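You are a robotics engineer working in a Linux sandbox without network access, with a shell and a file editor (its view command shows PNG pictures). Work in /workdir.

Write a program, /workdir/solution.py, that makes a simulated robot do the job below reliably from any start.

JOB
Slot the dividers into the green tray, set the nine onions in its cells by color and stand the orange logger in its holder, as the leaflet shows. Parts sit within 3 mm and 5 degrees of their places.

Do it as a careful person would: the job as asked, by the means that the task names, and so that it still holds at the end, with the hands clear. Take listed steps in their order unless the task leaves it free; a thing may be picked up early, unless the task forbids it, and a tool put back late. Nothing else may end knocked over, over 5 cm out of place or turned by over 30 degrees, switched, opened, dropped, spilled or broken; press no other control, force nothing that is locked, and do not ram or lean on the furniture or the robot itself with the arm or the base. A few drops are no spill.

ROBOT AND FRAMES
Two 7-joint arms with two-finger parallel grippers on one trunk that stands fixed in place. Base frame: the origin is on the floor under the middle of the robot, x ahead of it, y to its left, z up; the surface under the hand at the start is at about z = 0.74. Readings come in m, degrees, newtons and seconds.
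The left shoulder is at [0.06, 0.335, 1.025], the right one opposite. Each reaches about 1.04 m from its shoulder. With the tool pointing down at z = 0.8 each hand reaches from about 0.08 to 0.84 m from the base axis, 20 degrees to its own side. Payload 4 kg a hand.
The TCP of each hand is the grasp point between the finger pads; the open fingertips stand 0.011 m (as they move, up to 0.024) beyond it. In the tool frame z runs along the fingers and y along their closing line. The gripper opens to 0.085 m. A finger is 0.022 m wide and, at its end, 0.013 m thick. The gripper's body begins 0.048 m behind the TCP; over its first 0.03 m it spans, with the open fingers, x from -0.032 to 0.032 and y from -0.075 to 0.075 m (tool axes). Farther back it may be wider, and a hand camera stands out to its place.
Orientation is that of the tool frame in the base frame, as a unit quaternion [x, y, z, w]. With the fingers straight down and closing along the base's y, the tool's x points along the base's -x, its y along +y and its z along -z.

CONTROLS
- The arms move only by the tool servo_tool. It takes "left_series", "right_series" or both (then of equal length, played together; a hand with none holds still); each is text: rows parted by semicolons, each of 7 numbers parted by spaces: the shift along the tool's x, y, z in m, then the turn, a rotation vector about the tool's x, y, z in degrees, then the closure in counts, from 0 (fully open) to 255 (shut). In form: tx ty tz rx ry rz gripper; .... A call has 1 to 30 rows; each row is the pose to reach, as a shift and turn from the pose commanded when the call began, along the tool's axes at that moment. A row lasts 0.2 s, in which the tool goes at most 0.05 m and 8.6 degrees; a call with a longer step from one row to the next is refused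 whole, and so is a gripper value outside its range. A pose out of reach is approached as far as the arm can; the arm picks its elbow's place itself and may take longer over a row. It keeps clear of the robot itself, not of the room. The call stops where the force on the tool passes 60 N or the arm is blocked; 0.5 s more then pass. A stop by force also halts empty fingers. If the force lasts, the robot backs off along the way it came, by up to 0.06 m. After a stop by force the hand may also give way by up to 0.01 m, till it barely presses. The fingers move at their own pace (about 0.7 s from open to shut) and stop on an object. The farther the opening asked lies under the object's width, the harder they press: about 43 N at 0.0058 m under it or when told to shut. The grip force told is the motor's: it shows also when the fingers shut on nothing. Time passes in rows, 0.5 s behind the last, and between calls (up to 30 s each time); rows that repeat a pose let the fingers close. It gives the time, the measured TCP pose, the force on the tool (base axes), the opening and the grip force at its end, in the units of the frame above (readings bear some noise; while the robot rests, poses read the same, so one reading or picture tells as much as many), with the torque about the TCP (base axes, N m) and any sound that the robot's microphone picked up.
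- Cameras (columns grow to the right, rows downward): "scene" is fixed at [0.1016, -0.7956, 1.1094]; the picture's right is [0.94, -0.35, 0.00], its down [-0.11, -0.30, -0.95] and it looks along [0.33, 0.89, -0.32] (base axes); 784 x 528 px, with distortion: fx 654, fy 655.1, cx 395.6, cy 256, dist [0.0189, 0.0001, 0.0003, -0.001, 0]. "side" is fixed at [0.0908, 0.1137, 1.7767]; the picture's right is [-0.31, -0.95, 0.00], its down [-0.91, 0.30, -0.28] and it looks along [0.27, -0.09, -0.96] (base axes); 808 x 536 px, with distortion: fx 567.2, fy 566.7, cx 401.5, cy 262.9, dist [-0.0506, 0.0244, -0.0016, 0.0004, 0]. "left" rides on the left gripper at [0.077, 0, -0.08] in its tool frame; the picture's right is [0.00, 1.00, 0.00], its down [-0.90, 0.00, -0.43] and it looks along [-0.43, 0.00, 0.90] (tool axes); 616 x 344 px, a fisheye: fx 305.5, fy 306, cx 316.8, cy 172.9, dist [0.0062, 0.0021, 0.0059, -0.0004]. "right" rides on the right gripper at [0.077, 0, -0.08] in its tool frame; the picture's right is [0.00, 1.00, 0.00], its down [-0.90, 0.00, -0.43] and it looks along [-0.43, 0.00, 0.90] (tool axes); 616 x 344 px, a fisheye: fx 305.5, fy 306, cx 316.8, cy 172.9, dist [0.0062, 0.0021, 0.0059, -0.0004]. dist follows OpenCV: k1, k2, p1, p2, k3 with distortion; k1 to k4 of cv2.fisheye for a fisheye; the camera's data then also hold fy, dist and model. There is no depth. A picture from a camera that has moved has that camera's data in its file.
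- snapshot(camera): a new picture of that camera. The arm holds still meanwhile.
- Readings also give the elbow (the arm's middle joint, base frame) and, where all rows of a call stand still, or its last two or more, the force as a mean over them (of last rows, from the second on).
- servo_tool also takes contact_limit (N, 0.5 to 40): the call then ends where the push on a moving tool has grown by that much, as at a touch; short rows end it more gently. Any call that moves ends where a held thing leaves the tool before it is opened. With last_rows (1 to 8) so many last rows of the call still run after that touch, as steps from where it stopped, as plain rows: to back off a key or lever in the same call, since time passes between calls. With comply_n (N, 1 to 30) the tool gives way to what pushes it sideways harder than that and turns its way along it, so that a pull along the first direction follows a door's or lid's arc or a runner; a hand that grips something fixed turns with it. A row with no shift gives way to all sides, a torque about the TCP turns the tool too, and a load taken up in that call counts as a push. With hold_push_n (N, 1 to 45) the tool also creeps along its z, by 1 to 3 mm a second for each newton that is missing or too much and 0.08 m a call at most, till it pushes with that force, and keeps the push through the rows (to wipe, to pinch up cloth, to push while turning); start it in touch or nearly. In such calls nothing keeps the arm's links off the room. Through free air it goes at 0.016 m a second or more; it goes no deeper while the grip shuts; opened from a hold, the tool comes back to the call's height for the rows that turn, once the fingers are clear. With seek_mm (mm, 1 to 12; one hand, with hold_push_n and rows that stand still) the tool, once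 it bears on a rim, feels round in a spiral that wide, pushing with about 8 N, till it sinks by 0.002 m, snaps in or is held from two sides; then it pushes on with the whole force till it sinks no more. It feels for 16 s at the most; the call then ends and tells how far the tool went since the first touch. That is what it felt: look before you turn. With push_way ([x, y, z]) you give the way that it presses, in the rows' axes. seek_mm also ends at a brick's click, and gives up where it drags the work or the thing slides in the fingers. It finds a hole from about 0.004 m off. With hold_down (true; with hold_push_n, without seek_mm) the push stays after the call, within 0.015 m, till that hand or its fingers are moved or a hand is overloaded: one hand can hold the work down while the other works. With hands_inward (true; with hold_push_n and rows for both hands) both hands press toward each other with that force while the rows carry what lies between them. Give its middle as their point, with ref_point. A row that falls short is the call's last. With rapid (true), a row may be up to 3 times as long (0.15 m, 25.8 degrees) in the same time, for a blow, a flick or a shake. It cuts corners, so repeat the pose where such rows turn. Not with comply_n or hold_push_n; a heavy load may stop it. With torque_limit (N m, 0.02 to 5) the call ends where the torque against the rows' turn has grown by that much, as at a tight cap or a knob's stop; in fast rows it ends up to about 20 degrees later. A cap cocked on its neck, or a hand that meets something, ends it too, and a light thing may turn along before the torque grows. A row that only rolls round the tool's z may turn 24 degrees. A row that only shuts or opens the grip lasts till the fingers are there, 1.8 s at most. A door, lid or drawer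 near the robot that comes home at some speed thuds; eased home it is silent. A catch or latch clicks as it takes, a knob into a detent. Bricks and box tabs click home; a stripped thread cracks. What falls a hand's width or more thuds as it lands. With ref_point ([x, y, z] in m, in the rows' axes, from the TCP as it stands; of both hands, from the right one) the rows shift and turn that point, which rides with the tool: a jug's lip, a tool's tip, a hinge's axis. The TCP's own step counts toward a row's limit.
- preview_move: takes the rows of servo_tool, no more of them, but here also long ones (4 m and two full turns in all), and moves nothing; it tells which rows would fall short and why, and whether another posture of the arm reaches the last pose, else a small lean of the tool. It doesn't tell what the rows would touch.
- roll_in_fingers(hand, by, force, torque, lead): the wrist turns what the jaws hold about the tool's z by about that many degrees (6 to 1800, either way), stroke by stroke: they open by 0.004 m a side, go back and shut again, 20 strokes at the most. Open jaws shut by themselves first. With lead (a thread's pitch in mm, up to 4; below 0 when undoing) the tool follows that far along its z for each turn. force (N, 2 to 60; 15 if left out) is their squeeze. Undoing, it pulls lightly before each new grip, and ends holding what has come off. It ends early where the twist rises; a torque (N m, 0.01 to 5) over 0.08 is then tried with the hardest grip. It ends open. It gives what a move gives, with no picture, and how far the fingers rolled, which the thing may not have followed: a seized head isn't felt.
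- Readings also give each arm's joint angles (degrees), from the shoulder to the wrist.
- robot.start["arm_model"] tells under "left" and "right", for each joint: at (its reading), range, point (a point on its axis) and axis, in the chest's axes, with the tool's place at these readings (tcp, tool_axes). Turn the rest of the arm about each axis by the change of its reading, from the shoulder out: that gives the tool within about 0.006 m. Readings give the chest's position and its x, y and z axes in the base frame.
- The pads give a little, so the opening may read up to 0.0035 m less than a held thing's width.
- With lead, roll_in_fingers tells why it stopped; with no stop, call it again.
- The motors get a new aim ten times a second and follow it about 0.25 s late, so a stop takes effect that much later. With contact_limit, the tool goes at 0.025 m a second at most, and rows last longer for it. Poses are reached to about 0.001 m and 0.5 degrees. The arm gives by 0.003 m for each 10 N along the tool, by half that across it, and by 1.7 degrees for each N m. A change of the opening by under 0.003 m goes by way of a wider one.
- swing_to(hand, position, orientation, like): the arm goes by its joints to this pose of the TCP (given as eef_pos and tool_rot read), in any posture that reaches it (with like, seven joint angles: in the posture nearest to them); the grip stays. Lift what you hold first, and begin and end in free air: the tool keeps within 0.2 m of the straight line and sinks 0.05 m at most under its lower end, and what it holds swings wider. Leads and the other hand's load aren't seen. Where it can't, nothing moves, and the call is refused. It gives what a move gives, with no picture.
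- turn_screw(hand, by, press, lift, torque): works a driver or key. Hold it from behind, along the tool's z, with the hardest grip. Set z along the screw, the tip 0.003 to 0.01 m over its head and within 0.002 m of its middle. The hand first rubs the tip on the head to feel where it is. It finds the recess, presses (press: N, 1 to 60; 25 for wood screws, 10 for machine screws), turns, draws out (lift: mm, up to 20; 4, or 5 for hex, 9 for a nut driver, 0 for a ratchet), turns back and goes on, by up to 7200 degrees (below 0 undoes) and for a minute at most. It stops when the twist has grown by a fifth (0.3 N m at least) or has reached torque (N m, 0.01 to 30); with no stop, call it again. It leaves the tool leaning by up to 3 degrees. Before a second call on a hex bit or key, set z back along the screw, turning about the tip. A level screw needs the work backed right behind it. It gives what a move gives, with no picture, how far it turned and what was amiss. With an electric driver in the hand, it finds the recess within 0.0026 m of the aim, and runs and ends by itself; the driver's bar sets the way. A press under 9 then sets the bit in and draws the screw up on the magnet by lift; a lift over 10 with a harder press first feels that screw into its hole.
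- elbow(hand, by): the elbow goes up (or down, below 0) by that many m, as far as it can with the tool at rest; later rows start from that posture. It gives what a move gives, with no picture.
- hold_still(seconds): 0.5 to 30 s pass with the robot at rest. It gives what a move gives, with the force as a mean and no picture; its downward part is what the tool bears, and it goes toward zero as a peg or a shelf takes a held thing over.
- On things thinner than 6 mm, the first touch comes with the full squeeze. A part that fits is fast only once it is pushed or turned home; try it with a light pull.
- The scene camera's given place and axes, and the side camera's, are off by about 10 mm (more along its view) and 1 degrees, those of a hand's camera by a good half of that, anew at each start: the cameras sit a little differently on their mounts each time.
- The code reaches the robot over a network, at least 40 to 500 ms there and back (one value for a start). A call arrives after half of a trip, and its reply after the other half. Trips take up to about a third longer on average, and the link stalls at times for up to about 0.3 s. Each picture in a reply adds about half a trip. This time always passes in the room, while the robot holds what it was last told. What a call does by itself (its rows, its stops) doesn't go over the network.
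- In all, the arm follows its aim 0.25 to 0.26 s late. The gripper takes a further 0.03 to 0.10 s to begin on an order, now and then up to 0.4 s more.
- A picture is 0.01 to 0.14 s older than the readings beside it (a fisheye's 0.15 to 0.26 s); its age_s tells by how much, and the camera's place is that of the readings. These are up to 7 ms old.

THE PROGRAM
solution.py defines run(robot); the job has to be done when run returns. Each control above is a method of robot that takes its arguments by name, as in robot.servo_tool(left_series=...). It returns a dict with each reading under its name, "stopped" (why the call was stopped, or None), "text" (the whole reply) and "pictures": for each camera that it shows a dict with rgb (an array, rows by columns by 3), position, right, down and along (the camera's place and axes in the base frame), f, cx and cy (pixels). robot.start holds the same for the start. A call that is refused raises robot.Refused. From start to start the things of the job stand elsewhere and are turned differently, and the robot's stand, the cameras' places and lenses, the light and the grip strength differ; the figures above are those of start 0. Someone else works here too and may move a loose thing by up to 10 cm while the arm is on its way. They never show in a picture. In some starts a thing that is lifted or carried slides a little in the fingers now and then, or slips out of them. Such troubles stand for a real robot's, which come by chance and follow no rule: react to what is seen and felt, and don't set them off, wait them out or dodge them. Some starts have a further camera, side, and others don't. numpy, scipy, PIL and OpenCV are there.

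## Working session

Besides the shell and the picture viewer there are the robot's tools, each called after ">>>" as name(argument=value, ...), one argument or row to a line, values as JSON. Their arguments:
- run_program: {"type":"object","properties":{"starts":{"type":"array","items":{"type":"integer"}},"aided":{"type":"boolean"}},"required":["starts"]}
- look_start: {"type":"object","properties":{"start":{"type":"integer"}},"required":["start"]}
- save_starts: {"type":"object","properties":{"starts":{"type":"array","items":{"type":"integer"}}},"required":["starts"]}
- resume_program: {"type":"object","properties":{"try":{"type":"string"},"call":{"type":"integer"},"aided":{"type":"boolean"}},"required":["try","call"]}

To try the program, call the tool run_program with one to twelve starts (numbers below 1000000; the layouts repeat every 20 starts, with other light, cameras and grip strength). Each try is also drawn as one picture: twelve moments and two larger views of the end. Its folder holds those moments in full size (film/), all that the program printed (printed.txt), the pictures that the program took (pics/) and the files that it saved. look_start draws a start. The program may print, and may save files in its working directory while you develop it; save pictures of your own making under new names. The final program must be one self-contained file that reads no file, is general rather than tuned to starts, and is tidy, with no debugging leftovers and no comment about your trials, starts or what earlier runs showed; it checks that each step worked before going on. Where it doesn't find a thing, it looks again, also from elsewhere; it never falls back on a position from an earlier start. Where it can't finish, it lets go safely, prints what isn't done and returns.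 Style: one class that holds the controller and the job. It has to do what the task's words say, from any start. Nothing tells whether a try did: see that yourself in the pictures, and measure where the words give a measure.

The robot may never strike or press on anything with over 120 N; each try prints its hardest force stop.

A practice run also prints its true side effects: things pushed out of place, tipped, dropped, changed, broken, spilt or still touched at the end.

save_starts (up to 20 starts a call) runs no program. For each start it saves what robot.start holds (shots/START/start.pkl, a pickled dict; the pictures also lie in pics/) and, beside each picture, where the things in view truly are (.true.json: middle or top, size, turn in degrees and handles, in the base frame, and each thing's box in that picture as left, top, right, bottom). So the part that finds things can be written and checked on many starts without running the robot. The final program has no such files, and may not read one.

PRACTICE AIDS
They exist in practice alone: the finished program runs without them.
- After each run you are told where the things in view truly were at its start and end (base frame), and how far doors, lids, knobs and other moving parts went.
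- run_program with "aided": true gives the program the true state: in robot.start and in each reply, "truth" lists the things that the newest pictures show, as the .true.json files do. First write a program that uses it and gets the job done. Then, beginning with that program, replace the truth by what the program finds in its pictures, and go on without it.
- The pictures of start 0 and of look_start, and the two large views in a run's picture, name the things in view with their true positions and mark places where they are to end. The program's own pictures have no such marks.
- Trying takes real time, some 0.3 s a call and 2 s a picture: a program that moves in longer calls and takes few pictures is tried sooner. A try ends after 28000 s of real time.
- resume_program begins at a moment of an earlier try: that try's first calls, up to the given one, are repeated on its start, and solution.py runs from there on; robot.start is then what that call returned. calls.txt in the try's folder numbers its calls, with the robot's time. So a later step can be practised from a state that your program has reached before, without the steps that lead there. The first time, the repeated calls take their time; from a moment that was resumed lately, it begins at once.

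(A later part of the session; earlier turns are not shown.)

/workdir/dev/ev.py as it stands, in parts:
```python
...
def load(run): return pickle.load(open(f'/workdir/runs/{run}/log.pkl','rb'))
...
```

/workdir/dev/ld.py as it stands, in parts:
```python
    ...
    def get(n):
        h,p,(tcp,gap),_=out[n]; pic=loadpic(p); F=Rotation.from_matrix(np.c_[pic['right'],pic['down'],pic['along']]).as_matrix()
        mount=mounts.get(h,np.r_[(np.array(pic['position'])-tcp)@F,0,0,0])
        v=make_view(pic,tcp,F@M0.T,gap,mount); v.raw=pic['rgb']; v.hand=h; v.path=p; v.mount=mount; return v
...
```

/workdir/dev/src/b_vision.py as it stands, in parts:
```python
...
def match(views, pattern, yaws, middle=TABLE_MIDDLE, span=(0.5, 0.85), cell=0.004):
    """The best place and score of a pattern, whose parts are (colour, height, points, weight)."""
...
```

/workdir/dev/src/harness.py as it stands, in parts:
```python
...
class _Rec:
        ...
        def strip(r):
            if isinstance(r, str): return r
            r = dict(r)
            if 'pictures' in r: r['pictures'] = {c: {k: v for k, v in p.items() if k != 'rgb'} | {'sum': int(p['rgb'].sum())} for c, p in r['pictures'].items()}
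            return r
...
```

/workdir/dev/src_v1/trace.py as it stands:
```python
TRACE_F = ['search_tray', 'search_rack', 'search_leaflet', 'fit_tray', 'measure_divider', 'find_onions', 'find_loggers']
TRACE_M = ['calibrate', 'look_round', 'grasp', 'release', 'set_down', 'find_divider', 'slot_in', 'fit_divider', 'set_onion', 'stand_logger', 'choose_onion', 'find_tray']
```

```bash
cd /workdir/dev; cat src/e_job.py
```

```text
    # Gripping

    def room(self, points, skip=None):
        """How far these points are from the tray, the rack, the leaflet's foot and every known thing but skip."""
        spots = points[..., :2]
        leaflet = nested(self.leaflet, [0, LEAFLET_DEPTH / 2, 0])
        shapes = [(distance(spots, thing.spot) - thing.reach, thing.top) for thing in self.things if thing is not skip]
        shapes += [(box_gap(self.tray, TRAY_HALF, spots), RIM),
                   (box_gap(nested(self.tray, LABEL), LABEL_HALF, spots), RIM),
                   (distance(spots, placed(self.tray, CUP)) - CUP_RADIUS, RIM),
                   (box_gap(self.rack, RACK_HALF, spots), RACK_TOP),
                   (box_gap(leaflet, [LEAFLET_HALF_WIDTH, LEAFLET_DEPTH / 2], spots), RACK_TOP)]
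        return np.min([np.maximum(gap, points[..., 2] - top) for gap, top in shapes], 0)

    def cell_of(self, thing):
        """The middle of the cell that the thing is in, or None."""
        if box_gap(self.tray, TRAY_HALF, thing.spot) > 0:
            return None
        return placed(self.tray, CELL_PITCH * np.clip(np.round(relative(self.tray, thing.spot) / CELL_PITCH), -1, 1))

    def slack(self, thing):
        """How much wider than the thing the fingers open; a cell leaves them little room."""
        return 0.018 if self.cell_of(thing) is None else 0.005

    def stances(self, thing, choices=None):
        """For each (hand, pitch) that reaches it, the best pose in which to grip the thing or to let go of it."""
        cell, half = self.cell_of(thing), thing.radius + self.slack(thing) / 2
        fingers = raised(grid([-0.011, 0, 0.011], [-half - 0.013, -half, half, half + 0.013]), fingertip(2 * half))
        outline = np.concatenate([fingers.reshape(-1, 3), HAND_CORNERS])
        if cell is not None:
            choices = [(self.tray[2] + DIAGONALS, 0)]
        stances = {}
        for yaws, pitch in choices or [(YAWS, pitch) for pitch in PITCHES]:
            axes = tool_axes(yaws, pitch)
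            poses = np.c_[thing.grip - thing.beyond * axes[..., 2], yaws, np.full(len(yaws), pitch)]
            if cell is None:
                room = self.room(poses[:, None, :3] + outline @ axes.transpose(0, 2, 1), thing).min(1)
                crowding = 400 * np.maximum(0.012 - room, 0) + 1500 * np.maximum(-room, 0)
            else:
                poses[:, :2] = cell
                crowding = 2000 * abs(axes[:, :2, 1] @ (thing.spot - cell))
            for hand in HANDS:
                cost = self.strain(hand, poses) + crowding + (hand != self.active)
                if np.isfinite(cost.min()):
                    stances[hand, pitch] = SimpleNamespace(cost=cost.min(), hand=hand, pose=poses[cost.argmin()],
                                                           thing=thing)
        return stances

    def grasp(self, hand, pose, name, point, width, slack, balls=()):
        """Grips a thing of this width and lifts it, noting where its point lies in the hand."""
        self.set_gap(hand, width + slack)
        self.travel(hand, at_height(pose, CARRY))
        self.glide(hand, at_height(pose, pose[2] + 0.04))
        if not self.feel(hand, pose, 5, 0.004):
            raise RuntimeError('the fingers met something above the %s' % name)
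        position, axes = self.measured(hand)
        self.set_gap(hand, 0)
        if not max(width - 0.006, width / 2) < self.gap(hand) < width + 0.003:
            raise RuntimeError('the fingers missed the %s' % name)
        self.held[hand] = SimpleNamespace(name=name, width=width, slack=slack, origin=pose,
                                          offset=(point - position) @ axes * [1, 0, 1], pitch=pose_of(position, axes)[4],
                                          least_gap=self.gap(hand) / 2, balls=np.reshape(balls, (-1, 4)))
        self.glide(hand, at_height(pose, pose[2] + 0.03), 0.01)
        self.rise(hand)

    def holding_at(self, hand, point, yaw, tilt=0.0):
        """The tool pose that brings the held thing's point there."""
        held = self.held[hand]
        return np.r_[point - tool_axes(yaw, held.pitch + tilt) @ held.offset, yaw, held.pitch + tilt]

    def lower(self, hand, pose):
        """Lowers the held thing. Returns True if it has touched down with the hand at the pose."""
        self.travel(hand, at_height(pose, CARRY))
        high, near, low = (self.near_turn(hand, at_height(pose, pose[2] + lift)) for lift in (0.06, 0.03, -0.008))
        self.glide(hand, high)
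        self.follow(hand, np.concatenate([steps(high, near, 0.004), steps(near, low, 0.002)]), contact_limit=3.5)
        return bool(self.state['stopped']) and self.pose[hand][2] < pose[2] + 0.008

    def release(self, hand, slack):
        """Opens by the slack and lifts the hand straight up."""
        width, self.held[hand] = self.held[hand].width, None
        self.set_gap(hand, width + slack)
        self.glide(hand, at_height(self.pose[hand], self.pose[hand][2] + 0.035), 0.01)

    def let_go(self):
        """Puts back whatever the hands hold and lifts them clear."""
        for hand in HANDS:
            held = self.held[hand]
            if held:
                for nudge in turned(NUDGES, held.origin[3]):
                    if self.lower(hand, held.origin + np.r_[nudge, 0, 0, 0]):
                        break
                self.release(hand, held.slack)
            elif self.grip[hand] == counts(0):
                self.set_gap(hand, self.gap(hand) + 0.008)
            self.rise(hand)

    # Dividers

    def find_divider(self, hand, colour):
        """The place of a divider of this colour in the rack, with its yaw as the hand should take it."""
        top = RACK_FLOOR + DIVIDER_HEIGHT - 0.002
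        for height, slack in ((LOOK, 0.004), (LOOK + 0.03, 0.004), (OVERLOOK, 0.015)):
            before = self.rack + self.handier(hand, self.rack)
            view = self.look(hand, before, before[2], 0.1, height)
            self.rack = self.search(search_rack, 'rack', [view], before)
            if distance(before, self.rack) > 0.03:
                continue
            slots = [nested(self.rack + self.handier(hand, self.rack), [0, y, 0]) for y in RACK_SLOTS]
            shares = [max(share(view, colour, raised(placed(slot, patch(0, y, 0.045, 0)), top))
                          for y in np.arange(-0.006, 0.0061, 0.001)) for slot in slots]
            for index in np.argsort(-np.round(shares, 1), kind='stable'):
                if shares[index] > 0.5:
                    view = self.look(hand, slots[index], slots[index][2], DIVIDER_LENGTH[colour] / 2 + 0.005)
                    place = measure_divider(view, slots[index], colour, slack)
                    if place is not None:
                        return place
        raise RuntimeError('no %s divider was found in the rack' % colour)

    def take_divider(self, hand, colour):
        place, half = self.find_divider(hand, colour), DIVIDER_LENGTH[colour] / 2
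        tips = np.r_[place[:2], RACK_FLOOR + 0.010]
        poses = np.array([np.r_[tips - fingertip(0) * tool_axes(place[2], pitch)[:, 2], place[2], pitch]
                          for pitch in (0, 8, 15)])
        cost = self.strain(hand, poses)
        if np.isinf(cost.min()):
            raise RuntimeError('the %s divider is out of reach' % colour)
        self.grasp(hand, poses[cost.argmin()], colour + ' divider', np.r_[place[:2], RACK_FLOOR], 0.004, 0.016,
                   [(x, 0, 0.02, 0.02) for x in (-half, half)])

    def slot_in(self, hand, slot, half):
        """Sets the divider's near end against the wall, swings the far end in and pushes it home."""
        def pose(shift, height, tilt):
            middle = np.r_[placed(slot, [shift - half + half * np.cos(np.radians(tilt)), 0]),
                           height + half * np.sin(np.radians(tilt))]
            return self.near_turn(hand, self.holding_at(hand, middle, slot[2], tilt))

        corners = [pose(0.0025, RIM + 0.005, 3), pose(0.0025, RIM - 0.006, 3), pose(-0.0025, RIM - 0.006, 3),
                   pose(-0.0025, RIM - 0.006, 0), pose(-0.0015, RIM - 0.014, 0)]
        rows = np.concatenate([steps(a, b, 0.0015, 0.4) for a, b in zip(corners, corners[1:])])
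        self.glide(hand, pose(0.0025, RIM + 0.025, 3))
        if not (self.feel(hand, corners[0], 6, 0.004) and self.follow(hand, rows, contact_limit=6)):
            return False
        home = pose(-0.0015, FLOOR, 0)
        self.feel(hand, at_height(home, home[2] - 0.003), 6)
        return self.pose[hand][2] < home[2] + 0.008

    def insert_divider(self, hand, colour, local):
        half = DIVIDER_LENGTH[colour] / 2
        for nudge in NUDGES:
            local = local + self.handier(hand, nested(self.tray, local))
            self.find_tray(hand, local, half - 0.015)
            if self.slot_in(hand, nested(nested(self.tray, local), np.r_[nudge, 0]), half):
                self.release(hand, 0.012)
                return
        raise RuntimeError('the %s divider would not go into its slot' % colour)

    def press_divider(self, hand, local):
        """Presses both ends of a divider down with the shut fingers."""
        self.set_gap(hand, 0)
        slot = nested(self.tray, local)
        for end in (-0.075, 0.075):
            place = nested(slot + self.handier(hand, slot), [end, 0, 0])
            pose = np.r_[place[:2], RIM + fingertip(0) - 0.003, place[2], 0]
            self.travel(hand, at_height(pose, CARRY))
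            self.feel(hand, pose, 10, 0.003)
            self.rise(hand)

    def inspect_slot(self, hand, colour, local):
        """How far the divider is from being home in its slot; infinite if it isn't there."""
        across = np.add(local, [0, 0, 90])
        self.set_gap(hand, 0.085)
        view = self.find_tray(hand, across + self.handier(hand, nested(self.tray, across)), 0.12)
        return divider_miss(view, nested(self.tray, local), colour)

    def fill_slot(self, colour, local):
        hand = hand_for(self.rack + self.tray)
        miss = self.inspect_slot(hand, colour, local)
        if np.isinf(miss):
            self.take_divider(hand, colour)
            self.insert_divider(hand, colour, local)
            miss = self.inspect_slot(hand, colour, local)
        if DIVIDER_TOLERANCE < miss < np.inf:
            self.press_divider(hand, local)
            miss = self.inspect_slot(hand, colour, local)
        if miss > DIVIDER_TOLERANCE:
            raise RuntimeError('a %s divider is not home in its slot' % colour)

    # Onions and logger

    def seat(self, name, local):
        """The thing as it is to end."""
        return thing_at(name, placed(self.tray, local), FLOOR)

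    def occupant(self, seat):
        return next((thing for thing in self.things if distance(thing.spot, seat.spot) < 0.025), None)

    def loose(self, name, views=()):
        """The things of this name that are in none of its seats, as known after these views, or None."""
        for view in views:
            self.note(view)
        seated = [self.occupant(self.seat(*seat)) for seat in SEATS if seat[0] == name]
        return [thing for thing in self.things
                if thing.name == name and not any(thing is other for other in seated)] or None

    def find_loose(self, name):
        return self.search(lambda views: self.loose(name, views), name, [], self.pose[self.active])

    def direct_moves(self, picks, places):
        """The ways to go from one of these stances to one of those without changing the grip."""
        return [SimpleNamespace(cost=picks[key].cost + places[key].cost, pick=picks[key], place=places[key])
                for key in picks if key in places]

    def choose(self, name, local):
        """The thing for this seat, such that it and the later seats of its kind are filled most easily."""
        things = self.find_loose(name)
        seats = [self.seat(*seat) for seat in SEATS[SEATS.index((name, local)):] if seat[0] == name]
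        picks, places = ([self.stances(thing) for thing in group] for group in (things, seats))
        costs = [[min([move.cost for move in self.direct_moves(pick, place)] + [STOPOVER_COST if pick else 100])
                  for place in places] for pick in picks]
        orders = itertools.permutations(range(len(things)), min(len(things), len(seats)))
        return things[min(orders, key=lambda order: sum(costs[i][k] for k, i in enumerate(order)))[0]]

    def stopovers(self, thing, places):
        """The moves to free spots on the table from which the thing can go on to one of the places.

        A fallen logger is stood up there, or else laid so that it can be.
        """
        lying = thing.lying is not None
        picks = self.stances(thing, lying and [([thing.lying + 180], 20), ([thing.lying, thing.lying + 180], 0)])
        for spot, room in zip(self.spare, self.room(raised(self.spare, TABLE)) - thing.reach):
            if room < 0.016:
                continue
            standing = thing_at(thing.name, spot, TABLE, thing.radius)
            stops = self.stances(standing)
            onward = min((move.cost for move in self.direct_moves(stops, places)), default=100)
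            for (hand, pitch), pick in picks.items():
                yaws, extra = self.facing(hand, spot) + np.array([-80, 80]), STOPOVER_COST + 50 * max(0.046 - room, 0)
                if not lying:
                    stop = stops.get((hand, pitch))
                elif pitch:
                    stop = self.stances(standing, [(yaws, pitch - 90)]).get((hand, pitch - 90))
                    extra += 300 * max(0.55 - distance(spot, self.shoulder[hand]), 0)
                else:
                    stop = self.stances(thing_at(thing.name, spot, TABLE, lying=0), [(yaws, 0)]).get((hand, 0))
                    extra += 120
                if stop:
                    yield SimpleNamespace(cost=pick.cost + stop.cost + onward + extra, pick=pick, place=stop)

    def plan(self, thing, seat):
        """The next move for the thing: to the seat if one grip will do, else to a free spot on the table."""
        places, plain = self.stances(seat), thing.level == TABLE and thing.lying is None
        moves = self.direct_moves(self.stances(thing), places) if plain else []
        if all(move.cost > STOPOVER_COST for move in moves):
            moves += self.stopovers(thing, places)
        if not moves:
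            raise RuntimeError('the %s is out of reach' % thing.name)
        return cheapest(moves)

    def take(self, guess, seat):
        """Looks closely at a thing and picks it up. Returns the stance to leave it in, or None if plans have changed."""
        pick = self.plan(guess, seat).pick
        self.set_gap(pick.hand, 0.085)
        view = self.look(pick.hand, guess.spot, pick.pose[3], 0.05, CARRY)
        self.forget(guess.spot)
        self.note(view)
        thing = self.occupant(guess)
        if thing is None or thing.name != guess.name:
            return None
        move = self.plan(thing, seat)
        if move.pick.hand != pick.hand:
            return None
        self.grasp(pick.hand, move.pick.pose, thing.name, thing.grip, 2 * thing.radius, self.slack(thing))
        return move

    def set_down(self, move, target, yaw):
        """Lowers the held thing to where the target is and lets go. Returns False if something was in the way."""
        hand, tilt = move.pick.hand, move.place.pose[4] - move.pick.pose[4]
        if not self.lower(hand, self.holding_at(hand, target.grip, yaw, tilt)):
            return False
        self.forget(move.pick.thing.spot)
        self.things.append(target)
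        self.release(hand, self.slack(target))
        return True

    def bring(self, name, local):
        """Clears the seat and sets a thing of this name in it."""
        for _ in range(10):
            seat = self.seat(name, local)
            move = self.take(self.occupant(seat) or self.choose(name, local), seat)
            if move is None:
                continue
            hand, target, yaw = move.pick.hand, move.place.thing, move.place.pose[3]
            if target is not seat:
                if not self.set_down(move, target, yaw):
                    self.spare = self.spare[distance(self.spare, target.spot) > 0.06]
                    raise RuntimeError('the %s could not be set down on the table' % target.name)
                continue
            turn = yaw - self.tray[2]
            for nudge in NUDGES:
                self.find_tray(hand, np.r_[local, turn], 0.06)
                if self.set_down(move, self.seat(name, local + nudge), self.tray[2] + turn):
                    return
            raise RuntimeError('the %s would not go into its place' % name)
        raise RuntimeError('no %s could be brought to its place' % name)

    def inspect_seat(self, name, local):
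        """Whether a thing of this name sits in the seat, within the tolerance."""
        stances = self.stances(self.seat(name, local))
        if not stances:
            raise RuntimeError('the place of the %s is out of reach' % name)
        stance = cheapest(stances.values())
        expected = self.occupant(self.seat(name, local))
        for ahead in (0.03, 0.07, -0.01) if expected else (0.03,):
            view = self.find_tray(stance.hand, np.r_[local, stance.pose[3] - self.tray[2]], ahead)
            seat = self.seat(name, local)
            self.forget(seat.spot)
            self.note(view)
            thing = self.occupant(seat)
            if thing:
                return thing.name == name and distance(thing.spot, seat.spot) < TOLERANCE
        return False

    def fill_seat(self, name, local):
        if not self.inspect_seat(name, local):
            self.bring(name, local)
            if not self.inspect_seat(name, local):
                raise RuntimeError('the %s is off its place' % name)

    # The job

    def spots_on_table(self):
        """Spots that lie amid the things on the table, and so are on it too."""
        corners = grid([-1, 1], [-1, 1]).reshape(-1, 2)
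        known = np.concatenate([[thing.spot for thing in self.things], placed(self.tray, corners * TRAY_HALF),
                                placed(self.rack, corners * RACK_HALF),
                                placed(self.leaflet, corners * [LEAFLET_HALF_WIDTH, 0])])
        spots = grid(*(np.arange(low, high, 0.03) for low, high in zip(known.min(0), known.max(0)))).reshape(-1, 2)
        return spots[(raised(spots, 1) @ ConvexHull(known).equations.T).max(1) < -0.01]

    def find_things(self, views):
        """Surveys the table, sets up both cameras and notes where everything is."""
        for x in (0.47, 0.53, 0.40):
            views = views + self.survey('right', x) + self.survey('left', x)
            self.leaflet = search_leaflet(views)
            if self.leaflet is not None:
                break
        else:
            raise RuntimeError('the leaflet was not found')
        self.tray = self.search(search_tray, 'tray', views, TABLE_MIDDLE)
        closer = self.calibrate('right') + self.calibrate('left')
        for view in views + closer:
            aim(view, self.mount[view.hand])
        self.leaflet = fit_leaflet(views, self.leaflet)
        for view in views:
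            hide_leaflet(view, self.leaflet)
        self.rack = self.search(search_rack, 'rack', views, self.tray)
        for view in views + closer:
            self.note(view)
        self.find_loose('logger')
        self.spare = self.spots_on_table()

    def persist(self, step, *arguments):
        """Tries a step afresh till it goes through. Returns None then, or else its last fault."""
        for _ in range(TRIES):
            try:
                self.let_go()
                return step(*arguments)
            except (RuntimeError, self.robot.Refused) as error:
                fault = error
        return fault

    def run(self):
        fault = self.persist(self.find_things, [self.view(hand, self.state['pictures'][hand]) for hand in HANDS])
        for slot in SLOTS:
            fault = fault or self.persist(self.fill_slot, *slot)
        if fault:
            print('Not done: the dividers are not all in, and the onions and the logger are not set; %s.' % fault)
        else:
            for last_round in (False, True):
                for name, local in SEATS:
                    fault = self.persist(self.fill_seat, name, local)
                    if fault and last_round:
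                        print('Not done: the %s at %.0f, %.0f mm in the tray; %s.'
                              % (name, *np.multiply(local, 1000), fault))
        fault = self.persist(self.park)
        if fault:
            print('Not done: the hands are not clear; %s.' % fault)


def run(robot):
    Job(robot).run()
```

```bash
cd /workdir/dev; cat x5.py; echo ------; cat src/harness.py src/trace.py; echo ------; cat off.py; echo -----; cat tr.py; echo ----; cat ld.py; cat ev.py
```

```text
def EXPERIMENT(j):
    rng = np.random.default_rng(int(abs(j.state['left_eef_pos'][0]) * 1e4))
    def P(*a):
        f = j.persist(*a)
        if f: print('FAULT', a[0].__name__, a[1:] if a[0].__name__ != 'find_things' else '', f)
    P(j.find_things, [j.view(h, j.state['pictures'][h]) for h in HANDS])
    for slot in SLOTS: P(j.fill_slot, *slot)
    for seat in SEATS[:9]: P(j.fill_seat, *seat)
    def topple(k):
        _say('### topple')
        seat = j.seat(*SEATS[9]); move = None
        while not move: move = j.take(j.occupant(seat) or j.find_loose('logger')[0], seat)
        h = move.pick.hand; ok = j.spare[j.spare[:, 0] > j.spare[:, 0].min() + 0.05]
        spots = ok[(j.room(raised(ok, TABLE)) > (0.055, 0.04, 0.07)[k])]
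        for _ in range(500):
            spot = spots[rng.integers(len(spots))]
            pose = j.holding_at(h, np.r_[spot, TABLE + 0.052], rng.uniform(0, 360), 30 - j.held[h].pitch)
            if j.strain(h, pose[None])[0] < 17: break
        j.travel(h, at_height(pose, CARRY)); j.glide(h, pose); j.release(h, 0.04); j.rise(h)
    for k in range(3):
        P(topple, k); P(j.fill_seat, *SEATS[9])
    P(j.park)
------


# ---- development harness ----
import pickle, time, traceback, functools, sys
np.set_printoptions(precision=4, suppress=True, linewidth=250)
_LOG = []; _OUT = []; _DEPTH = [0]
def _say(*a):
    _OUT.append('  ' * _DEPTH[0] + ' '.join(str(x) for x in a))
class _Rec:
    def __init__(s, robot):
        s._r = robot; s.start = robot.start; s.Refused = robot.Refused; _LOG.append(('start', {}, robot.start))
    def __getattr__(s, name):
        f = getattr(s._r, name)
        def call(**kw):
            try: r = f(**kw)
            except s.Refused as e:
                _LOG.append((name, kw, str(e))); _say('REFUSED', name, e); raise
            _LOG.append((name, kw, r)); n = len(_LOG) - 1
            if name == 'snapshot': _say('#%d snap %s' % (n, kw['camera']))
            else:
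                h = kw.get('hand') or ('left' if 'left_series' in kw else 'right')
                if h + '_eef_pos' in r:
                    _say('#%d %s%s t%.0f' % (n, h[0], '' if name == 'servo_tool' else ' ' + name, r['clock']), r[h + '_eef_pos'], 'F', r.get(h + '_mean force', r[h + '_wrist_force']), 'M', r[h + '_moment'], 'gap', r[h + '_finger_gap'], 'J', np.round(r[h + '_joint angles']).astype(int), 'STOP ' + r['stopped'][11:75] if r['stopped'] else '')
            return r
        return call
def _short(x):
    if isinstance(x, SimpleNamespace):
        if hasattr(x, 'rgb'): return 'view'
        if hasattr(x, 'reach'): return '<%s %.4f %.4f z%.3f r%.4f%s>' % (x.name.split()[0], *x.spot, x.level, x.radius, '' if x.lying is None else ' lying%.0f' % x.lying)
        return '{' + ' '.join('%s=%s' % (k, _short(v)) for k, v in vars(x).items() if k != 'balls') + '}'
    if isinstance(x, (list, tuple)): return '[' + ', '.join(str(_short(v)) for v in x[:12]) + ']'
    if isinstance(x, np.ndarray): return str(x) if x.size < 10 else 'array'
    if isinstance(x, (float, np.floating)): return round(float(x), 4)
    if callable(x): return getattr(x, '__name__', 'f')
    return x
def _trace(f, method):
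    @functools.wraps(f)
    def g(*a, **k):
        head = '%s(%s)' % (f.__name__, ', '.join(str(_short(x)) for x in a[method:]))
        if method: _say('>', head)
        _DEPTH[0] += 1
        try: r = f(*a, **k)
        except Exception as e:
            _DEPTH[0] -= 1; _say('!', f.__name__, repr(e)); raise
        _DEPTH[0] -= 1
        if not method: _say('=', head, '->', _short(r))
        elif r is not None and not hasattr(r, 'rgb'): _say('<', f.__name__, _short(r))
        return r
    return g
for _n in TRACE_F:
    if _n in globals(): globals()[_n] = _trace(globals()[_n], 0)
for _n in TRACE_M:
    if hasattr(Job, _n): setattr(Job, _n, _trace(getattr(Job, _n), 1))
def run(robot):
    t = time.time()
    try: (EXPERIMENT if 'EXPERIMENT' in globals() else lambda j: j.run())(Job(_Rec(robot)))
    except BaseException as e:
        _say(traceback.format_exc()); print('CRASH', repr(e)[:200], traceback.format_exc().splitlines()[-4:-2])
    print('calls', len(_LOG), 'secs', round(time.time() - t), 'fails', sorted({l.strip().split('Error(')[-1][:48] for l in _OUT if l.strip().startswith('!')}))
    open('trace.txt', 'w').write('\n'.join(_OUT) + '\n')
    if 'REPLAY' not in globals():
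        def strip(r):
            if isinstance(r, str): return r
            r = dict(r)
            if 'pictures' in r: r['pictures'] = {c: {k: v for k, v in p.items() if k != 'rgb'} | {'sum': int(p['rgb'].sum())} for c, p in r['pictures'].items()}
            return r
        pickle.dump([(n, k, strip(r)) for n, k, r in _LOG], open('log.pkl', 'wb'))
TRACE_F = ['search_tray', 'search_rack', 'search_leaflet', 'fit_leaflet', 'fit_tray', 'measure_divider', 'divider_miss', 'find_onions', 'find_upright_logger', 'find_fallen_logger']
TRACE_M = ['calibrate', 'find_things', 'grasp', 'release', 'lower', 'find_divider', 'slot_in', 'fill_slot', 'press_divider', 'fill_seat', 'inspect_seat', 'bring', 'choose', 'take', 'find_tray', 'park']
------
"""offline Job from true places"""
from ev import *
import time
LEAF={}
for d in sorted(glob.glob('/workdir/runs/0*/trace.txt')):
    m=re.findall(r'= (?:search|fit)_leaflet\(.*-> (\[.*\])',open(d).read())
    if m: LEAF[int(d.split('start')[1].split('/')[0])%20]=(d,nums(m[-1]))
def offline(n):
    r=SimpleNamespace(start=pickle.load(open(f'/workdir/shots/{n}/start.pkl','rb'))); j=Job(r); T=truth(n)
    j.tray=body([t for t in T if 'tray' in t['name']][0]); D=[t for t in T if 'divider' in t['name']]
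    j.rack=np.r_[np.mean([t['centre'][:2] for t in D],0),D[0]['yaw']]; j.leaflet=LEAF[n][1]
    j.things=[thing_at(t['name'][6:] if 'onion' in t['name'] else 'logger',t['centre'][:2],TABLE) for t in T if t['name'].startswith('small') or 'logger' in t['name']]
    j.spare=j.spots_on_table(); return j
if __name__=='__main__':
  for n in range(int(sys.argv[1]),int(sys.argv[2])):
    j=offline(n); free=(j.room(raised(j.spare,TABLE))>0.04).sum(); t0=time.time(); out=[]
    # worst case: in-cell onion to be relayed with the table full
    try: out.append('cell %.1f'%j.plan(j.seat('red onion',SEATS[8][1]),j.seat(*SEATS[8])).cost)
    except RuntimeError as e: out.append(str(e))
    for name,local in SEATS:
        seat=j.seat(name,local); t=j.choose(name,local); s=''
        for _ in range(3):
            m=j.plan(t,seat); j.forget(t.spot); t=m.place.thing; j.things.append(t); j.active=m.pick.hand
            s+='%s%d:%.0f'%(m.pick.hand[0],m.pick.pose[4],m.cost)
            if t is seat: break
            s+='>'
        out.append(s)
    print(n,len(j.things),len(j.spare),free,'minx %.2f'%j.spare[:,0].min(),' '.join(out),round(time.time()-t0))
-----
from ev import *
L=load(sys.argv[1]); prev=None
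for i,(n,k,r) in enumerate(L):
    if n!='snapshot' or isinstance(r,str): continue
    if int(sys.argv[2])<=i<=int(sys.argv[3]):
        print(i,k['camera'][0],' '.join('%s(%d,%d,%d)'%(t['name'].split()[1][:3],*np.round(np.array(t['centre'])*1e3)) for t in r['truth'] if re.search(sys.argv[4] if len(sys.argv)>4 else 'onion|tray|logger',t['name'])))
----
"""load views from a run folder"""
from job import *
import re,json,glob,os,pickle
from mont import montage
np.set_printoptions(precision=4,suppress=True,linewidth=200)
def nums(s): return np.array([float(x) for x in re.findall(r'-?\d+\.?\d*(?:e-?\d+)?',s)])
def loadpic(p):
    d=json.load(open(p[:-4]+'.json')); d['rgb']=cv2.imread(p)[...,::-1].copy(); return d
M0=np.array([[0,-.9,-.43],[1,0,0],[0,-.43,.9]]); M0=Rotation.from_matrix(M0).as_matrix()
def views(run):
    """dict call number -> lazy view maker"""
    d='/workdir/runs/'+run; lines=open(d+'/trace.txt').read().splitlines()
    pics=sorted(p for p in glob.glob(d+'/pics/*.png') if not os.path.basename(p).startswith('000')); pics.sort(key=lambda p:int(os.path.basename(p).split('_')[0]))
    last={}; out={}; mounts={}; k=0; cal=None
    for i,l in enumerate(lines):
        s=l.strip()
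        m=re.match(r'#(\d+) ([lr])( \w+)? t\d+ \[(.*?)\].* gap (\S+)',s)
        if m: last[m[2]]=(nums(m[4]),float(m[5]))
        m=re.match(r'> calibrate\((\w+)',s)
        if m: cal=m[1]
        if cal and s.startswith('= fit_tray([view, view, view') and 'None' not in s:
            mounts[cal]=nums(s)[-6:]; cal=None
        m=re.match(r'#(\d+) snap (\w+)',s)
        if m:
            assert pics[k].endswith(m[2]+'.png'),(pics[k],s)
            nxt=[x.strip() for x in lines[i+1:i+4] if x.strip().startswith('=')]
            out[int(m[1])]=(m[2],pics[k],last[m[2][0]],nxt[0] if nxt and lines[i+1].strip().startswith('=') else ''); k+=1
    def get(n):
        h,p,(tcp,gap),_=out[n]; pic=loadpic(p); F=Rotation.from_matrix(np.c_[pic['right'],pic['down'],pic['along']]).as_matrix()
        mount=mounts.get(h,np.r_[(np.array(pic['position'])-tcp)@F,0,0,0])
        v=make_view(pic,tcp,F@M0.T,gap,mount); v.raw=pic['rgb']; v.hand=h; v.path=p; v.mount=mount; return v
    return out,get
def truth(n):
    T=[]
    for c in ['scene','left','right','side']:
        try: ts=json.load(open(f'/workdir/shots/{n%20}/pics/000_{c}.true.json'))['things']
        except: continue
        for t in ts:
            if not any(u['name']==t['name'] and u['centre']==t['centre'] for u in T): T.append(t)
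    return T
def bgr(v): return v.raw[...,::-1].copy()
def mark(im,v,pts,col=(0,0,255),r=1,s=1):
    for p in project(v,np.reshape(pts,(-1,3))): cv2.circle(im,tuple(int(round(x)) for x in (p+.5)*s-.5),r,col,-1)
"""evaluate aided runs from log.pkl: final errors by the last truth seen of each thing"""
from ld import *
import sys
def body(t): return np.r_[np.array(t['centre'][:2])+turned([-0.016,0.0115],t['yaw']),t['yaw']]
def load(run): return pickle.load(open(f'/workdir/runs/{run}/log.pkl','rb'))
if __name__=='__main__':
    L=load(sys.argv[1]); T=[(i,r['truth']) for i,(n,k,r) in enumerate(L) if not isinstance(r,str) and 'truth' in r]
    print(len(T),len(L)); print(T[-2][0],T[-2][1][:2] if isinstance(T[-2][1],list) else T[-2][1])
```

```bash
cd /workdir; for r in 016_start13 016_start14 016_start17 016_start18; do echo == $r; ls runs/$r; cat runs/$r/printed.txt | head -40; done; ls start0 start0/pics shots/0 shots/0/pics
```

```text
== 016_start13
calls.txt
film.png
log.pkl
printed.txt
solution.py
trace.txt
FAULT fill_seat ('logger', (np.float64(0.138), np.float64(0.079))) the left arm could not get to its place
calls 908 secs 2471 fails ["'no logger could be brought to its place')", "'the left arm could not get to its place')"]
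== 016_start14
calls.txt
film.png
log.pkl
printed.txt
solution.py
trace.txt
FAULT fill_seat ('logger', (np.float64(0.138), np.float64(0.079))) the left arm could not finish a move
FAULT topple (1,) the left arm could not finish a move
FAULT fill_seat ('logger', (np.float64(0.138), np.float64(0.079))) the left arm could not finish a move
FAULT fill_seat ('logger', (np.float64(0.138), np.float64(0.079))) the left arm could not get to its place
calls 679 secs 1851 fails ["'the blue divider slipped out of the fingers')", "'the left arm could not finish a move')", "'the left arm could not get to its place')", "'the logger slipped out of the fingers')"]
== 016_start17
calls.txt
film.png
log.pkl
printed.txt
solution.py
trace.txt
FAULT fill_seat ('logger', (np.float64(0.138), np.float64(0.079))) the logger is out of reach
FAULT topple (2,) the logger is out of reach
FAULT fill_seat ('logger', (np.float64(0.138), np.float64(0.079))) the logger is out of reach
calls 576 secs 1629 fails ["'the fingers missed the logger')", "'the logger is out of reach')", "'the white divider slipped out of the fingers')"]
== 016_start18
calls.txt
film.png
log.pkl
printed.txt
solution.py
trace.txt
FAULT fill_seat ('logger', (np.float64(0.138), np.float64(0.079))) the left arm could not get to its place
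calls 736 secs 2005 fails ["'the left arm could not get to its place')"]
shots/0:
pics
start.pkl

shots/0/pics:
000_left.json
000_left.png
000_left.true.json
000_right.json
000_right.png
000_right.true.json
000_scene.json
000_scene.png
000_scene.true.json
000_side.json
000_side.png
000_side.true.json

start0:
pics

start0/pics:
000_left.json
000_left.png
000_right.json
000_right.png
000_scene.json
000_scene.png
000_side.json
000_side.png
```

View /workdir/start0/pics/000_side.png

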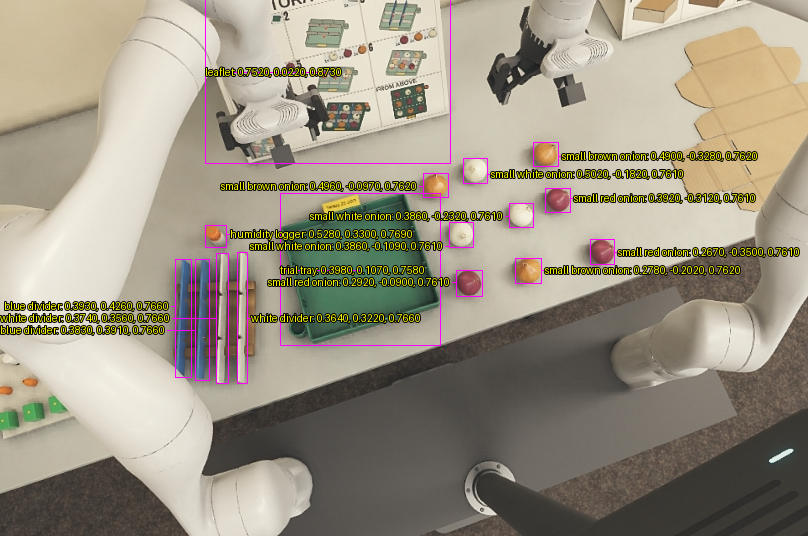

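```bash
cd /workdir; for r in 016_start13 016_start14 016_start17 016_start18; do echo == $r; grep -n -E "### topple|< take|! (take|bring|lower|grasp)|find_fallen_logger.*-> <" runs/$r/trace.txt | awk -F: '$1>600' | sed -n '/topple/,$p' | cut -c1-330 | head -24; done
```

```text
== 016_start13
736:### topple
753:< take {cost=8.7741 pick={cost=5.7171 hand=left pose=[  0.7689   0.3278   0.8037 280.      10.    ] thing=<logger 0.7695 0.3246 z0.740 r0.0120>} place={cost=3.0569 hand=left pose=[  0.5474  -0.0379   0.8087 110.      10.    ] thing=<logger 0.5463 -0.0348 z0.745 r0.0120>}}
867:    < take {cost=0.7309 pick={cost=0.0 hand=right pose=[  0.3859  -0.1339   0.804  210.       0.    ] thing=<logger 0.3859 -0.1339 z0.740 r0.0120>} place={cost=0.7309 hand=right pose=[  0.5459  -0.0339   0.809  240.       0.    ] thing=<logger 0.5459 -0.0339 z0.745 r0.0120>}}
889:### topple
904:< take {cost=14.0829 pick={cost=0.731 hand=right pose=[  0.5456  -0.0351   0.809  240.       0.    ] thing=<logger 0.5456 -0.0351 z0.745 r0.0120>} place={cost=0.0 hand=right pose=[  0.3698  -0.2216   0.804  200.       0.    ] thing=<logger 0.3698 -0.2216 z0.740 r0.0120>}}
919:    = find_fallen_logger(view) -> <logger 0.5092 -0.0931 z0.740 r0.0120 lying170>
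926:    = find_fallen_logger(view) -> <logger 0.5090 -0.0940 z0.740 r0.0120 lying170>
933:    = find_fallen_logger(view) -> <logger 0.5082 -0.0973 z0.740 r0.0120 lying170>
948:      = find_fallen_logger(view) -> <logger 0.5096 -0.0958 z0.740 r0.0120 lying160>
962:      = find_fallen_logger(view) -> <logger 0.5090 -0.0955 z0.740 r0.0120 lying170>
975:      = find_fallen_logger(view) -> <logger 0.5099 -0.0966 z0.740 r0.0120 lying160>
988:      = find_fallen_logger(view) -> <logger 0.5090 -0.0942 z0.740 r0.0120 lying170>
1001:      = find_fallen_logger(view) -> <logger 0.5101 -0.0956 z0.740 r0.0120 lying160>
1014:      = find_fallen_logger(view) -> <logger 0.5088 -0.0944 z0.740 r0.0120 lying175>
1027:      = find_fallen_logger(view) -> <logger 0.5102 -0.0946 z0.740 r0.0120 lying170>
1036:    < take {cost=100.8136 pick={cost=10.0631 hand=left pose=[  0.5038  -0.0935   0.7699 350.      20.    ] thing=<logger 0.5102 -0.0946 z0.740 r0.0120 lying170>} place={cost=77.8696 hand=left pose=[  0.3832  -0.2282   0.7915 201.5208 -70.    ] thing=<logger 0.3998 -0.2216 z0.740 r0.0120>}}
1045:    ! lower RuntimeError('the left arm could not get to its place')
1046:  ! bring RuntimeError('the left arm could not get to its place')
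1078:      = find_fallen_logger(view) -> <logger 0.5113 -0.0947 z0.740 r0.0120 lying160>
1091:      = find_fallen_logger(view) -> <logger 0.5102 -0.0943 z0.740 r0.0120 lying170>
1104:      = find_fallen_logger(view) -> <logger 0.5111 -0.0957 z0.740 r0.0120 lying160>
1117:      = find_fallen_logger(view) -> <logger 0.5100 -0.0943 z0.740 r0.0120 lying170>
1130:      = find_fallen_logger(view) -> <logger 0.5121 -0.0947 z0.740 r0.0120 lying160>
1143:      = find_fallen_logger(view) -> <logger 0.5101 -0.0963 z0.740 r0.0120 lying170>
== 016_start14
766:### topple
783:< take {cost=3.6025 pick={cost=2.8718 hand=left pose=[  0.627    0.2565   0.804  250.       0.    ] thing=<logger 0.6270 0.2565 z0.740 r0.0120>} place={cost=0.7307 hand=left pose=[  0.3442   0.2202   0.809  130.       0.    ] thing=<logger 0.3442 0.2202 z0.745 r0.0120>}}
880:      = find_fallen_logger(view) -> <logger 0.3116 -0.2836 z0.740 r0.0120 lying180>
891:      = find_fallen_logger(view) -> <logger 0.3127 -0.2831 z0.740 r0.0120 lying190>
900:    < take {cost=98.5563 pick={cost=6.9862 hand=left pose=[  0.3063  -0.2842   0.7699 370.      20.    ] thing=<logger 0.3127 -0.2831 z0.740 r0.0120 lying190>} place={cost=78.0685 hand=left pose=[  0.3668  -0.1351   0.7915 205.0041 -70.    ] thing=<logger 0.3830 -0.1276 z0.740 r0.0120>}}
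903:    ! lower RuntimeError('the logger slipped out of the fingers')
904:  ! bring RuntimeError('the logger slipped out of the fingers')
926:      = find_fallen_logger(view) -> <logger 0.3403 -0.2570 z0.740 r0.0120 lying200>
935:      = find_fallen_logger(view) -> <logger 0.3403 -0.2565 z0.740 r0.0120 lying200>
944:    < take {cost=101.2278 pick={cost=6.7861 hand=left pose=[  0.3342  -0.2587   0.7699 380.      20.    ] thing=<logger 0.3403 -0.2565 z0.740 r0.0120 lying200>} place={cost=80.6699 hand=left pose=[  0.3972  -0.1358   0.7915 207.4215 -70.    ] thing=<logger 0.4130 -0.1276 z0.740 r0.0120>}}
963:    ! take RuntimeError('the left arm could not finish a move')
964:  ! bring RuntimeError('the left arm could not finish a move')
983:### topple
1000:< take {cost=0.7458 pick={cost=0.0 hand=left pose=[  0.4115  -0.1299   0.804  130.       0.    ] thing=<logger 0.4115 -0.1299 z0.740 r0.0120>} place={cost=0.7458 hand=left pose=[  0.3449   0.2208   0.809  120.       0.    ] thing=<logger 0.3449 0.2208 z0.745 r0.0120>}}
1003:### topple
1017:= find_fallen_logger(view) -> <logger 0.3102 -0.1793 z0.740 r0.0120 lying170>
1027:  = find_fallen_logger(view) -> <logger 0.3104 -0.1828 z0.740 r0.0120 lying170>
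1036:< take {cost=100.3096 pick={cost=8.0452 hand=left pose=[  0.304   -0.1816   0.7699 350.      20.    ] thing=<logger 0.3104 -0.1828 z0.740 r0.0120 lying170>} place={cost=79.239 hand=left pose=[  0.4573  -0.1961   0.7915 208.3831 -70.    ] thing=<logger 0.4730 -0.1876 z0.740 r0.0120>}}
1052:    = find_fallen_logger(view) -> <logger 0.3139 0.1677 z0.740 r0.0120 lying350>
1131:      = find_fallen_logger(view) -> <logger 0.4085 -0.1268 z0.740 r0.0120 lying350>
1141:      = find_fallen_logger(view) -> <logger 0.4082 -0.1234 z0.740 r0.0120 lying0>
1150:    < take {cost=98.1079 pick={cost=7.4844 hand=left pose=[  0.4147  -0.1234   0.7699 180.      20.    ] thing=<logger 0.4082 -0.1234 z0.740 r0.0120 lying0>} place={cost=77.8705 hand=left pose=[  0.3359  -0.2527   0.7915 196.7758 -70.    ] thing=<logger 0.3530 -0.2476 z0.740 r0.0120>}}
1155:    ! lower RuntimeError('the left arm could not get to its place')
1156:  ! bring RuntimeError('the left arm could not get to its place')
== 016_start17
763:### topple
780:< take {cost=3.0082 pick={cost=2.2836 hand=left pose=[  0.6271   0.1958   0.804  130.       0.    ] thing=<logger 0.6271 0.1958 z0.740 r0.0120>} place={cost=0.7247 hand=left pose=[  0.5379  -0.0541   0.809  130.       0.    ] thing=<logger 0.5379 -0.0541 z0.745 r0.0120>}}
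890:      = find_fallen_logger(view) -> <logger 0.4862 -0.2752 z0.740 r0.0120 lying280>
899:      = find_fallen_logger(view) -> <logger 0.4849 -0.2808 z0.740 r0.0120 lying180>
911:      = find_fallen_logger(view) -> <logger 0.4860 -0.2835 z0.740 r0.0120 lying180>
918:      ! grasp RuntimeError('the fingers missed the logger')
919:    ! take RuntimeError('the fingers missed the logger')
920:  ! bring RuntimeError('the fingers missed the logger')
943:      = find_fallen_logger(view) -> <logger 0.5362 -0.1750 z0.740 r0.0120 lying35>
955:      = find_fallen_logger(view) -> <logger 0.5362 -0.1779 z0.740 r0.0120 lying25>
964:    < take {cost=115.3045 pick={cost=7.8388 hand=right pose=[  0.5421  -0.1752   0.7699 205.      20.    ] thing=<logger 0.5362 -0.1779 z0.740 r0.0120 lying25>} place={cost=78.2699 hand=right pose=[  0.5538  -0.3017   0.7915 265.8576 -70.    ] thing=<logger 0.5550 -0.2839 z0.740 r0.0120>}}
1008:    < take {cost=0.7322 pick={cost=0.0 hand=right pose=[  0.5546  -0.2837   0.804  190.       0.    ] thing=<logger 0.5546 -0.2837 z0.740 r0.0120>} place={cost=0.7322 hand=right pose=[  0.5384  -0.0524   0.809  240.       0.    ] thing=<logger 0.5384 -0.0524 z0.745 r0.0120>}}
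1030:### topple
1132:### topple
1148:< take {cost=13.9667 pick={cost=0.7247 hand=left pose=[  0.5381  -0.0534   0.809  130.       0.    ] thing=<logger 0.5381 -0.0534 z0.745 r0.0120>} place={cost=0.0 hand=left pose=[  0.435   -0.1039   0.804  130.       0.    ] thing=<logger 0.4350 -0.1039 z0.740 r0.0120>}}
1197:      = find_fallen_logger(view) -> <logger 0.6180 0.2749 z0.740 r0.0120 lying245>
1200:    ! take RuntimeError('the logger is out of reach')
1201:  ! bring RuntimeError('the logger is out of reach')
1217:    ! take RuntimeError('the logger is out of reach')
1218:  ! bring RuntimeError('the logger is out of reach')
1234:    ! take RuntimeError('the logger is out of reach')
1235:  ! bring RuntimeError('the logger is out of reach')
1251:    ! take RuntimeError('the logger is out of reach')
1252:  ! bring RuntimeError('the logger is out of reach')
== 016_start18
754:### topple
771:< take {cost=1.2161 pick={cost=0.4906 hand=left pose=[  0.5428   0.2867   0.804  140.       0.    ] thing=<logger 0.5428 0.2867 z0.740 r0.0120>} place={cost=0.7255 hand=left pose=[  0.2879  -0.0269   0.809  140.       0.    ] thing=<logger 0.2879 -0.0269 z0.745 r0.0120>}}
856:      = find_fallen_logger(view) -> <logger 0.5182 -0.1616 z0.740 r0.0120 lying190>
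867:      = find_fallen_logger(view) -> <logger 0.5186 -0.1588 z0.740 r0.0120 lying185>
876:    < take {cost=98.8823 pick={cost=8.2885 hand=left pose=[  0.5122  -0.1594   0.7699 365.      20.    ] thing=<logger 0.5186 -0.1588 z0.740 r0.0120 lying185>} place={cost=77.8682 hand=left pose=[  0.3038  -0.2688   0.7915  30.395  -70.    ] thing=<logger 0.2884 -0.2778 z0.740 r0.0120>}}
903:    < take {cost=0.7256 pick={cost=0.0 hand=left pose=[  0.2885  -0.279    0.804  110.       0.    ] thing=<logger 0.2885 -0.2790 z0.740 r0.0120>} place={cost=0.7256 hand=left pose=[  0.2875  -0.0267   0.809  140.       0.    ] thing=<logger 0.2875 -0.0267 z0.745 r0.0120>}}
925:### topple
940:< take {cost=14.0629 pick={cost=0.7256 hand=left pose=[  0.2876  -0.0269   0.809  140.       0.    ] thing=<logger 0.2876 -0.0269 z0.745 r0.0120>} place={cost=0.0 hand=left pose=[  0.3784  -0.2178   0.804  120.       0.    ] thing=<logger 0.3784 -0.2178 z0.740 r0.0120>}}
1029:      = find_fallen_logger(view) -> <logger 0.5194 -0.1853 z0.740 r0.0120 lying60>
1040:      = find_fallen_logger(view) -> <logger 0.5198 -0.1859 z0.740 r0.0120 lying60>
1049:    < take {cost=97.9484 pick={cost=7.3497 hand=left pose=[  0.523   -0.1803   0.7699 240.      20.    ] thing=<logger 0.5198 -0.1859 z0.740 r0.0120 lying60>} place={cost=77.8682 hand=left pose=[  0.2708  -0.281    0.7915 190.395  -70.    ] thing=<logger 0.2884 -0.2778 z0.740 r0.0120>}}
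1057:    ! lower RuntimeError('the left arm could not get to its place')
1058:  ! bring RuntimeError('the left arm could not get to its place')
1089:      = find_fallen_logger(view) -> <logger 0.5191 -0.1870 z0.740 r0.0120 lying65>
1098:    < take {cost=98.0502 pick={cost=7.4514 hand=left pose=[  0.5218  -0.1811   0.7699 245.      20.    ] thing=<logger 0.5191 -0.1870 z0.740 r0.0120 lying65>} place={cost=77.8682 hand=left pose=[  0.2708  -0.281    0.7915 190.395  -70.    ] thing=<logger 0.2884 -0.2778 z0.740 r0.0120>}}
1106:    ! lower RuntimeError('the left arm could not get to its place')
1107:  ! bring RuntimeError('the left arm could not get to its place')
1137:      = find_fallen_logger(view) -> <logger 0.5198 -0.1865 z0.740 r0.0120 lying65>
1146:    < take {cost=98.0469 pick={cost=7.4481 hand=left pose=[  0.5225  -0.1806   0.7699 245.      20.    ] thing=<logger 0.5198 -0.1865 z0.740 r0.0120 lying65>} place={cost=77.8682 hand=left pose=[  0.2708  -0.281    0.7915 190.395  -70.    ] thing=<logger 0.2884 -0.2778 z0.740 r0.0120>}}
1154:    ! lower RuntimeError('the left arm could not get to its place')
1155:  ! bring RuntimeError('the left arm could not get to its place')
1185:      = find_fallen_logger(view) -> <logger 0.5187 -0.1868 z0.740 r0.0120 lying65>
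1194:    < take {cost=98.0508 pick={cost=7.4519 hand=left pose=[  0.5214  -0.1809   0.7699 245.      20.    ] thing=<logger 0.5187 -0.1868 z0.740 r0.0120 lying65>} place={cost=77.8682 hand=left pose=[  0.2708  -0.281    0.7915 190.395  -70.    ] thing=<logger 0.2884 -0.2778 z0.740 r0.0120>}}
1202:    ! lower RuntimeError('the left arm could not get to its place')
```

```bash
cd /workdir/dev; cat > t25.py <<'E'
from ev import *
for run in sys.argv[1:]:
    L=load(run); lines=open(f'/workdir/runs/{run}/trace.txt').read().splitlines(); n=None; seen=0; prev=None
    for l in lines:
        s=l.strip(); m=re.match(r'#(\d+) snap',s)
        if m: n=int(m[1])
        if s.startswith('= find_fallen_logger'):
            t=[t for t in L[n][2].get('truth',[]) if 'logger' in t['name']]
            if not t or t[0]['centre'][2]>0.76: 
                if 'None' not in s: print('FALSE',n,s,t and t[0]['centre'])
                continue
            t=t[0]; key=tuple(np.round(t['centre'],2))
            seen=seen+1 if key==prev else 0; prev=key
            if 'None' not in s and seen<4: print(run[4:],n,s[30:],t['centre'],{k:v for k,v in t.items() if k not in('name','centre','box')})
E
python3 t25.py 016_start17 016_start18 | cut -c1-250; sed -n 1183,1200p ../runs/016_start17/trace.txt | cut -c1-200; grep -E "fit_leaflet" ../runs/016_start17/trace.txt | tail -1 | cut -c1-300
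```

```text
FALSE 34 = find_fallen_logger(view) -> <logger 0.3968 -0.1953 z0.740 r0.0120 lying205> [0.627, 0.196, 0.769]
start17 433 <logger 0.5362 -0.1750 z0.740 r0.0120 lying35> [0.519, -0.186, 0.752] {'size': [0.024, 0.024, 0.058], 'yaw': 116.0, 'tilt': 90, 'foot_top_z': [0.736, 0.768]}
start17 438 <logger 0.5362 -0.1779 z0.740 r0.0120 lying25> [0.519, -0.186, 0.752] {'size': [0.024, 0.024, 0.058], 'yaw': 116.0, 'tilt': 90, 'foot_top_z': [0.736, 0.768]}
    = find_upright_logger(view, level) -> None
    = find_fallen_logger(view) -> None
  < inspect_seat False
  > bring(logger, [0.138, 0.079])
    > choose(logger, [0.138, 0.079])
      #549 l t1224 [0.5089, 0.0425, 0.9694] F [0.3, 0.6, -0.5] M [0.02, -0.01, -0.01] gap 0.0641 J [27 34 -9 74  5 72 -3] 
      #550 snap left
      = find_onions(view, level) -> [<white 0.4610 0.0056 z0.745 r0.0223>, <brown 0.5345 0.0051 z0.745 r0.0243>, <red 0.3861 0.0087 z0.745 r0.0235>, <white 0.5367 0.0848 z0.745 r0.0230>, <brown 0.3887
      = find_upright_logger(view, level) -> None
      = find_fallen_logger(view) -> None
      #551 l t1228 [0.4849, 0.1079, 0.9694] F [-0.4, -0.8, 0.3] M [0.0, -0.01, -0.02] gap 0.0641 J [22 27 -8 86  4 67 -3] 
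      #552 snap left
      = find_onions(view, level) -> [<white 0.4610 0.0052 z0.745 r0.0226>, <brown 0.5342 0.0046 z0.745 r0.0241>, <red 0.3857 0.0089 z0.745 r0.0237>, <white 0.5364 0.0846 z0.745 r0.0228>, <red 0.4633 0
      = find_upright_logger(view, level) -> None
      = find_fallen_logger(view) -> <logger 0.6180 0.2749 z0.740 r0.0120 lying245>
    < choose <logger 0.6180 0.2749 z0.740 r0.0120 lying245>
    > take(<logger 0.6180 0.2749 z0.740 r0.0120 lying245>, <logger 0.5383 -0.0535 z0.745 r0.0120>)
    ! take RuntimeError('the logger is out of reach')
  = fit_leaflet([view, view, view, view, view, view, view, view], [  0.6621   0.0902 -90.5336]) -> [  0.6638   0.0873 -90.5027]
```

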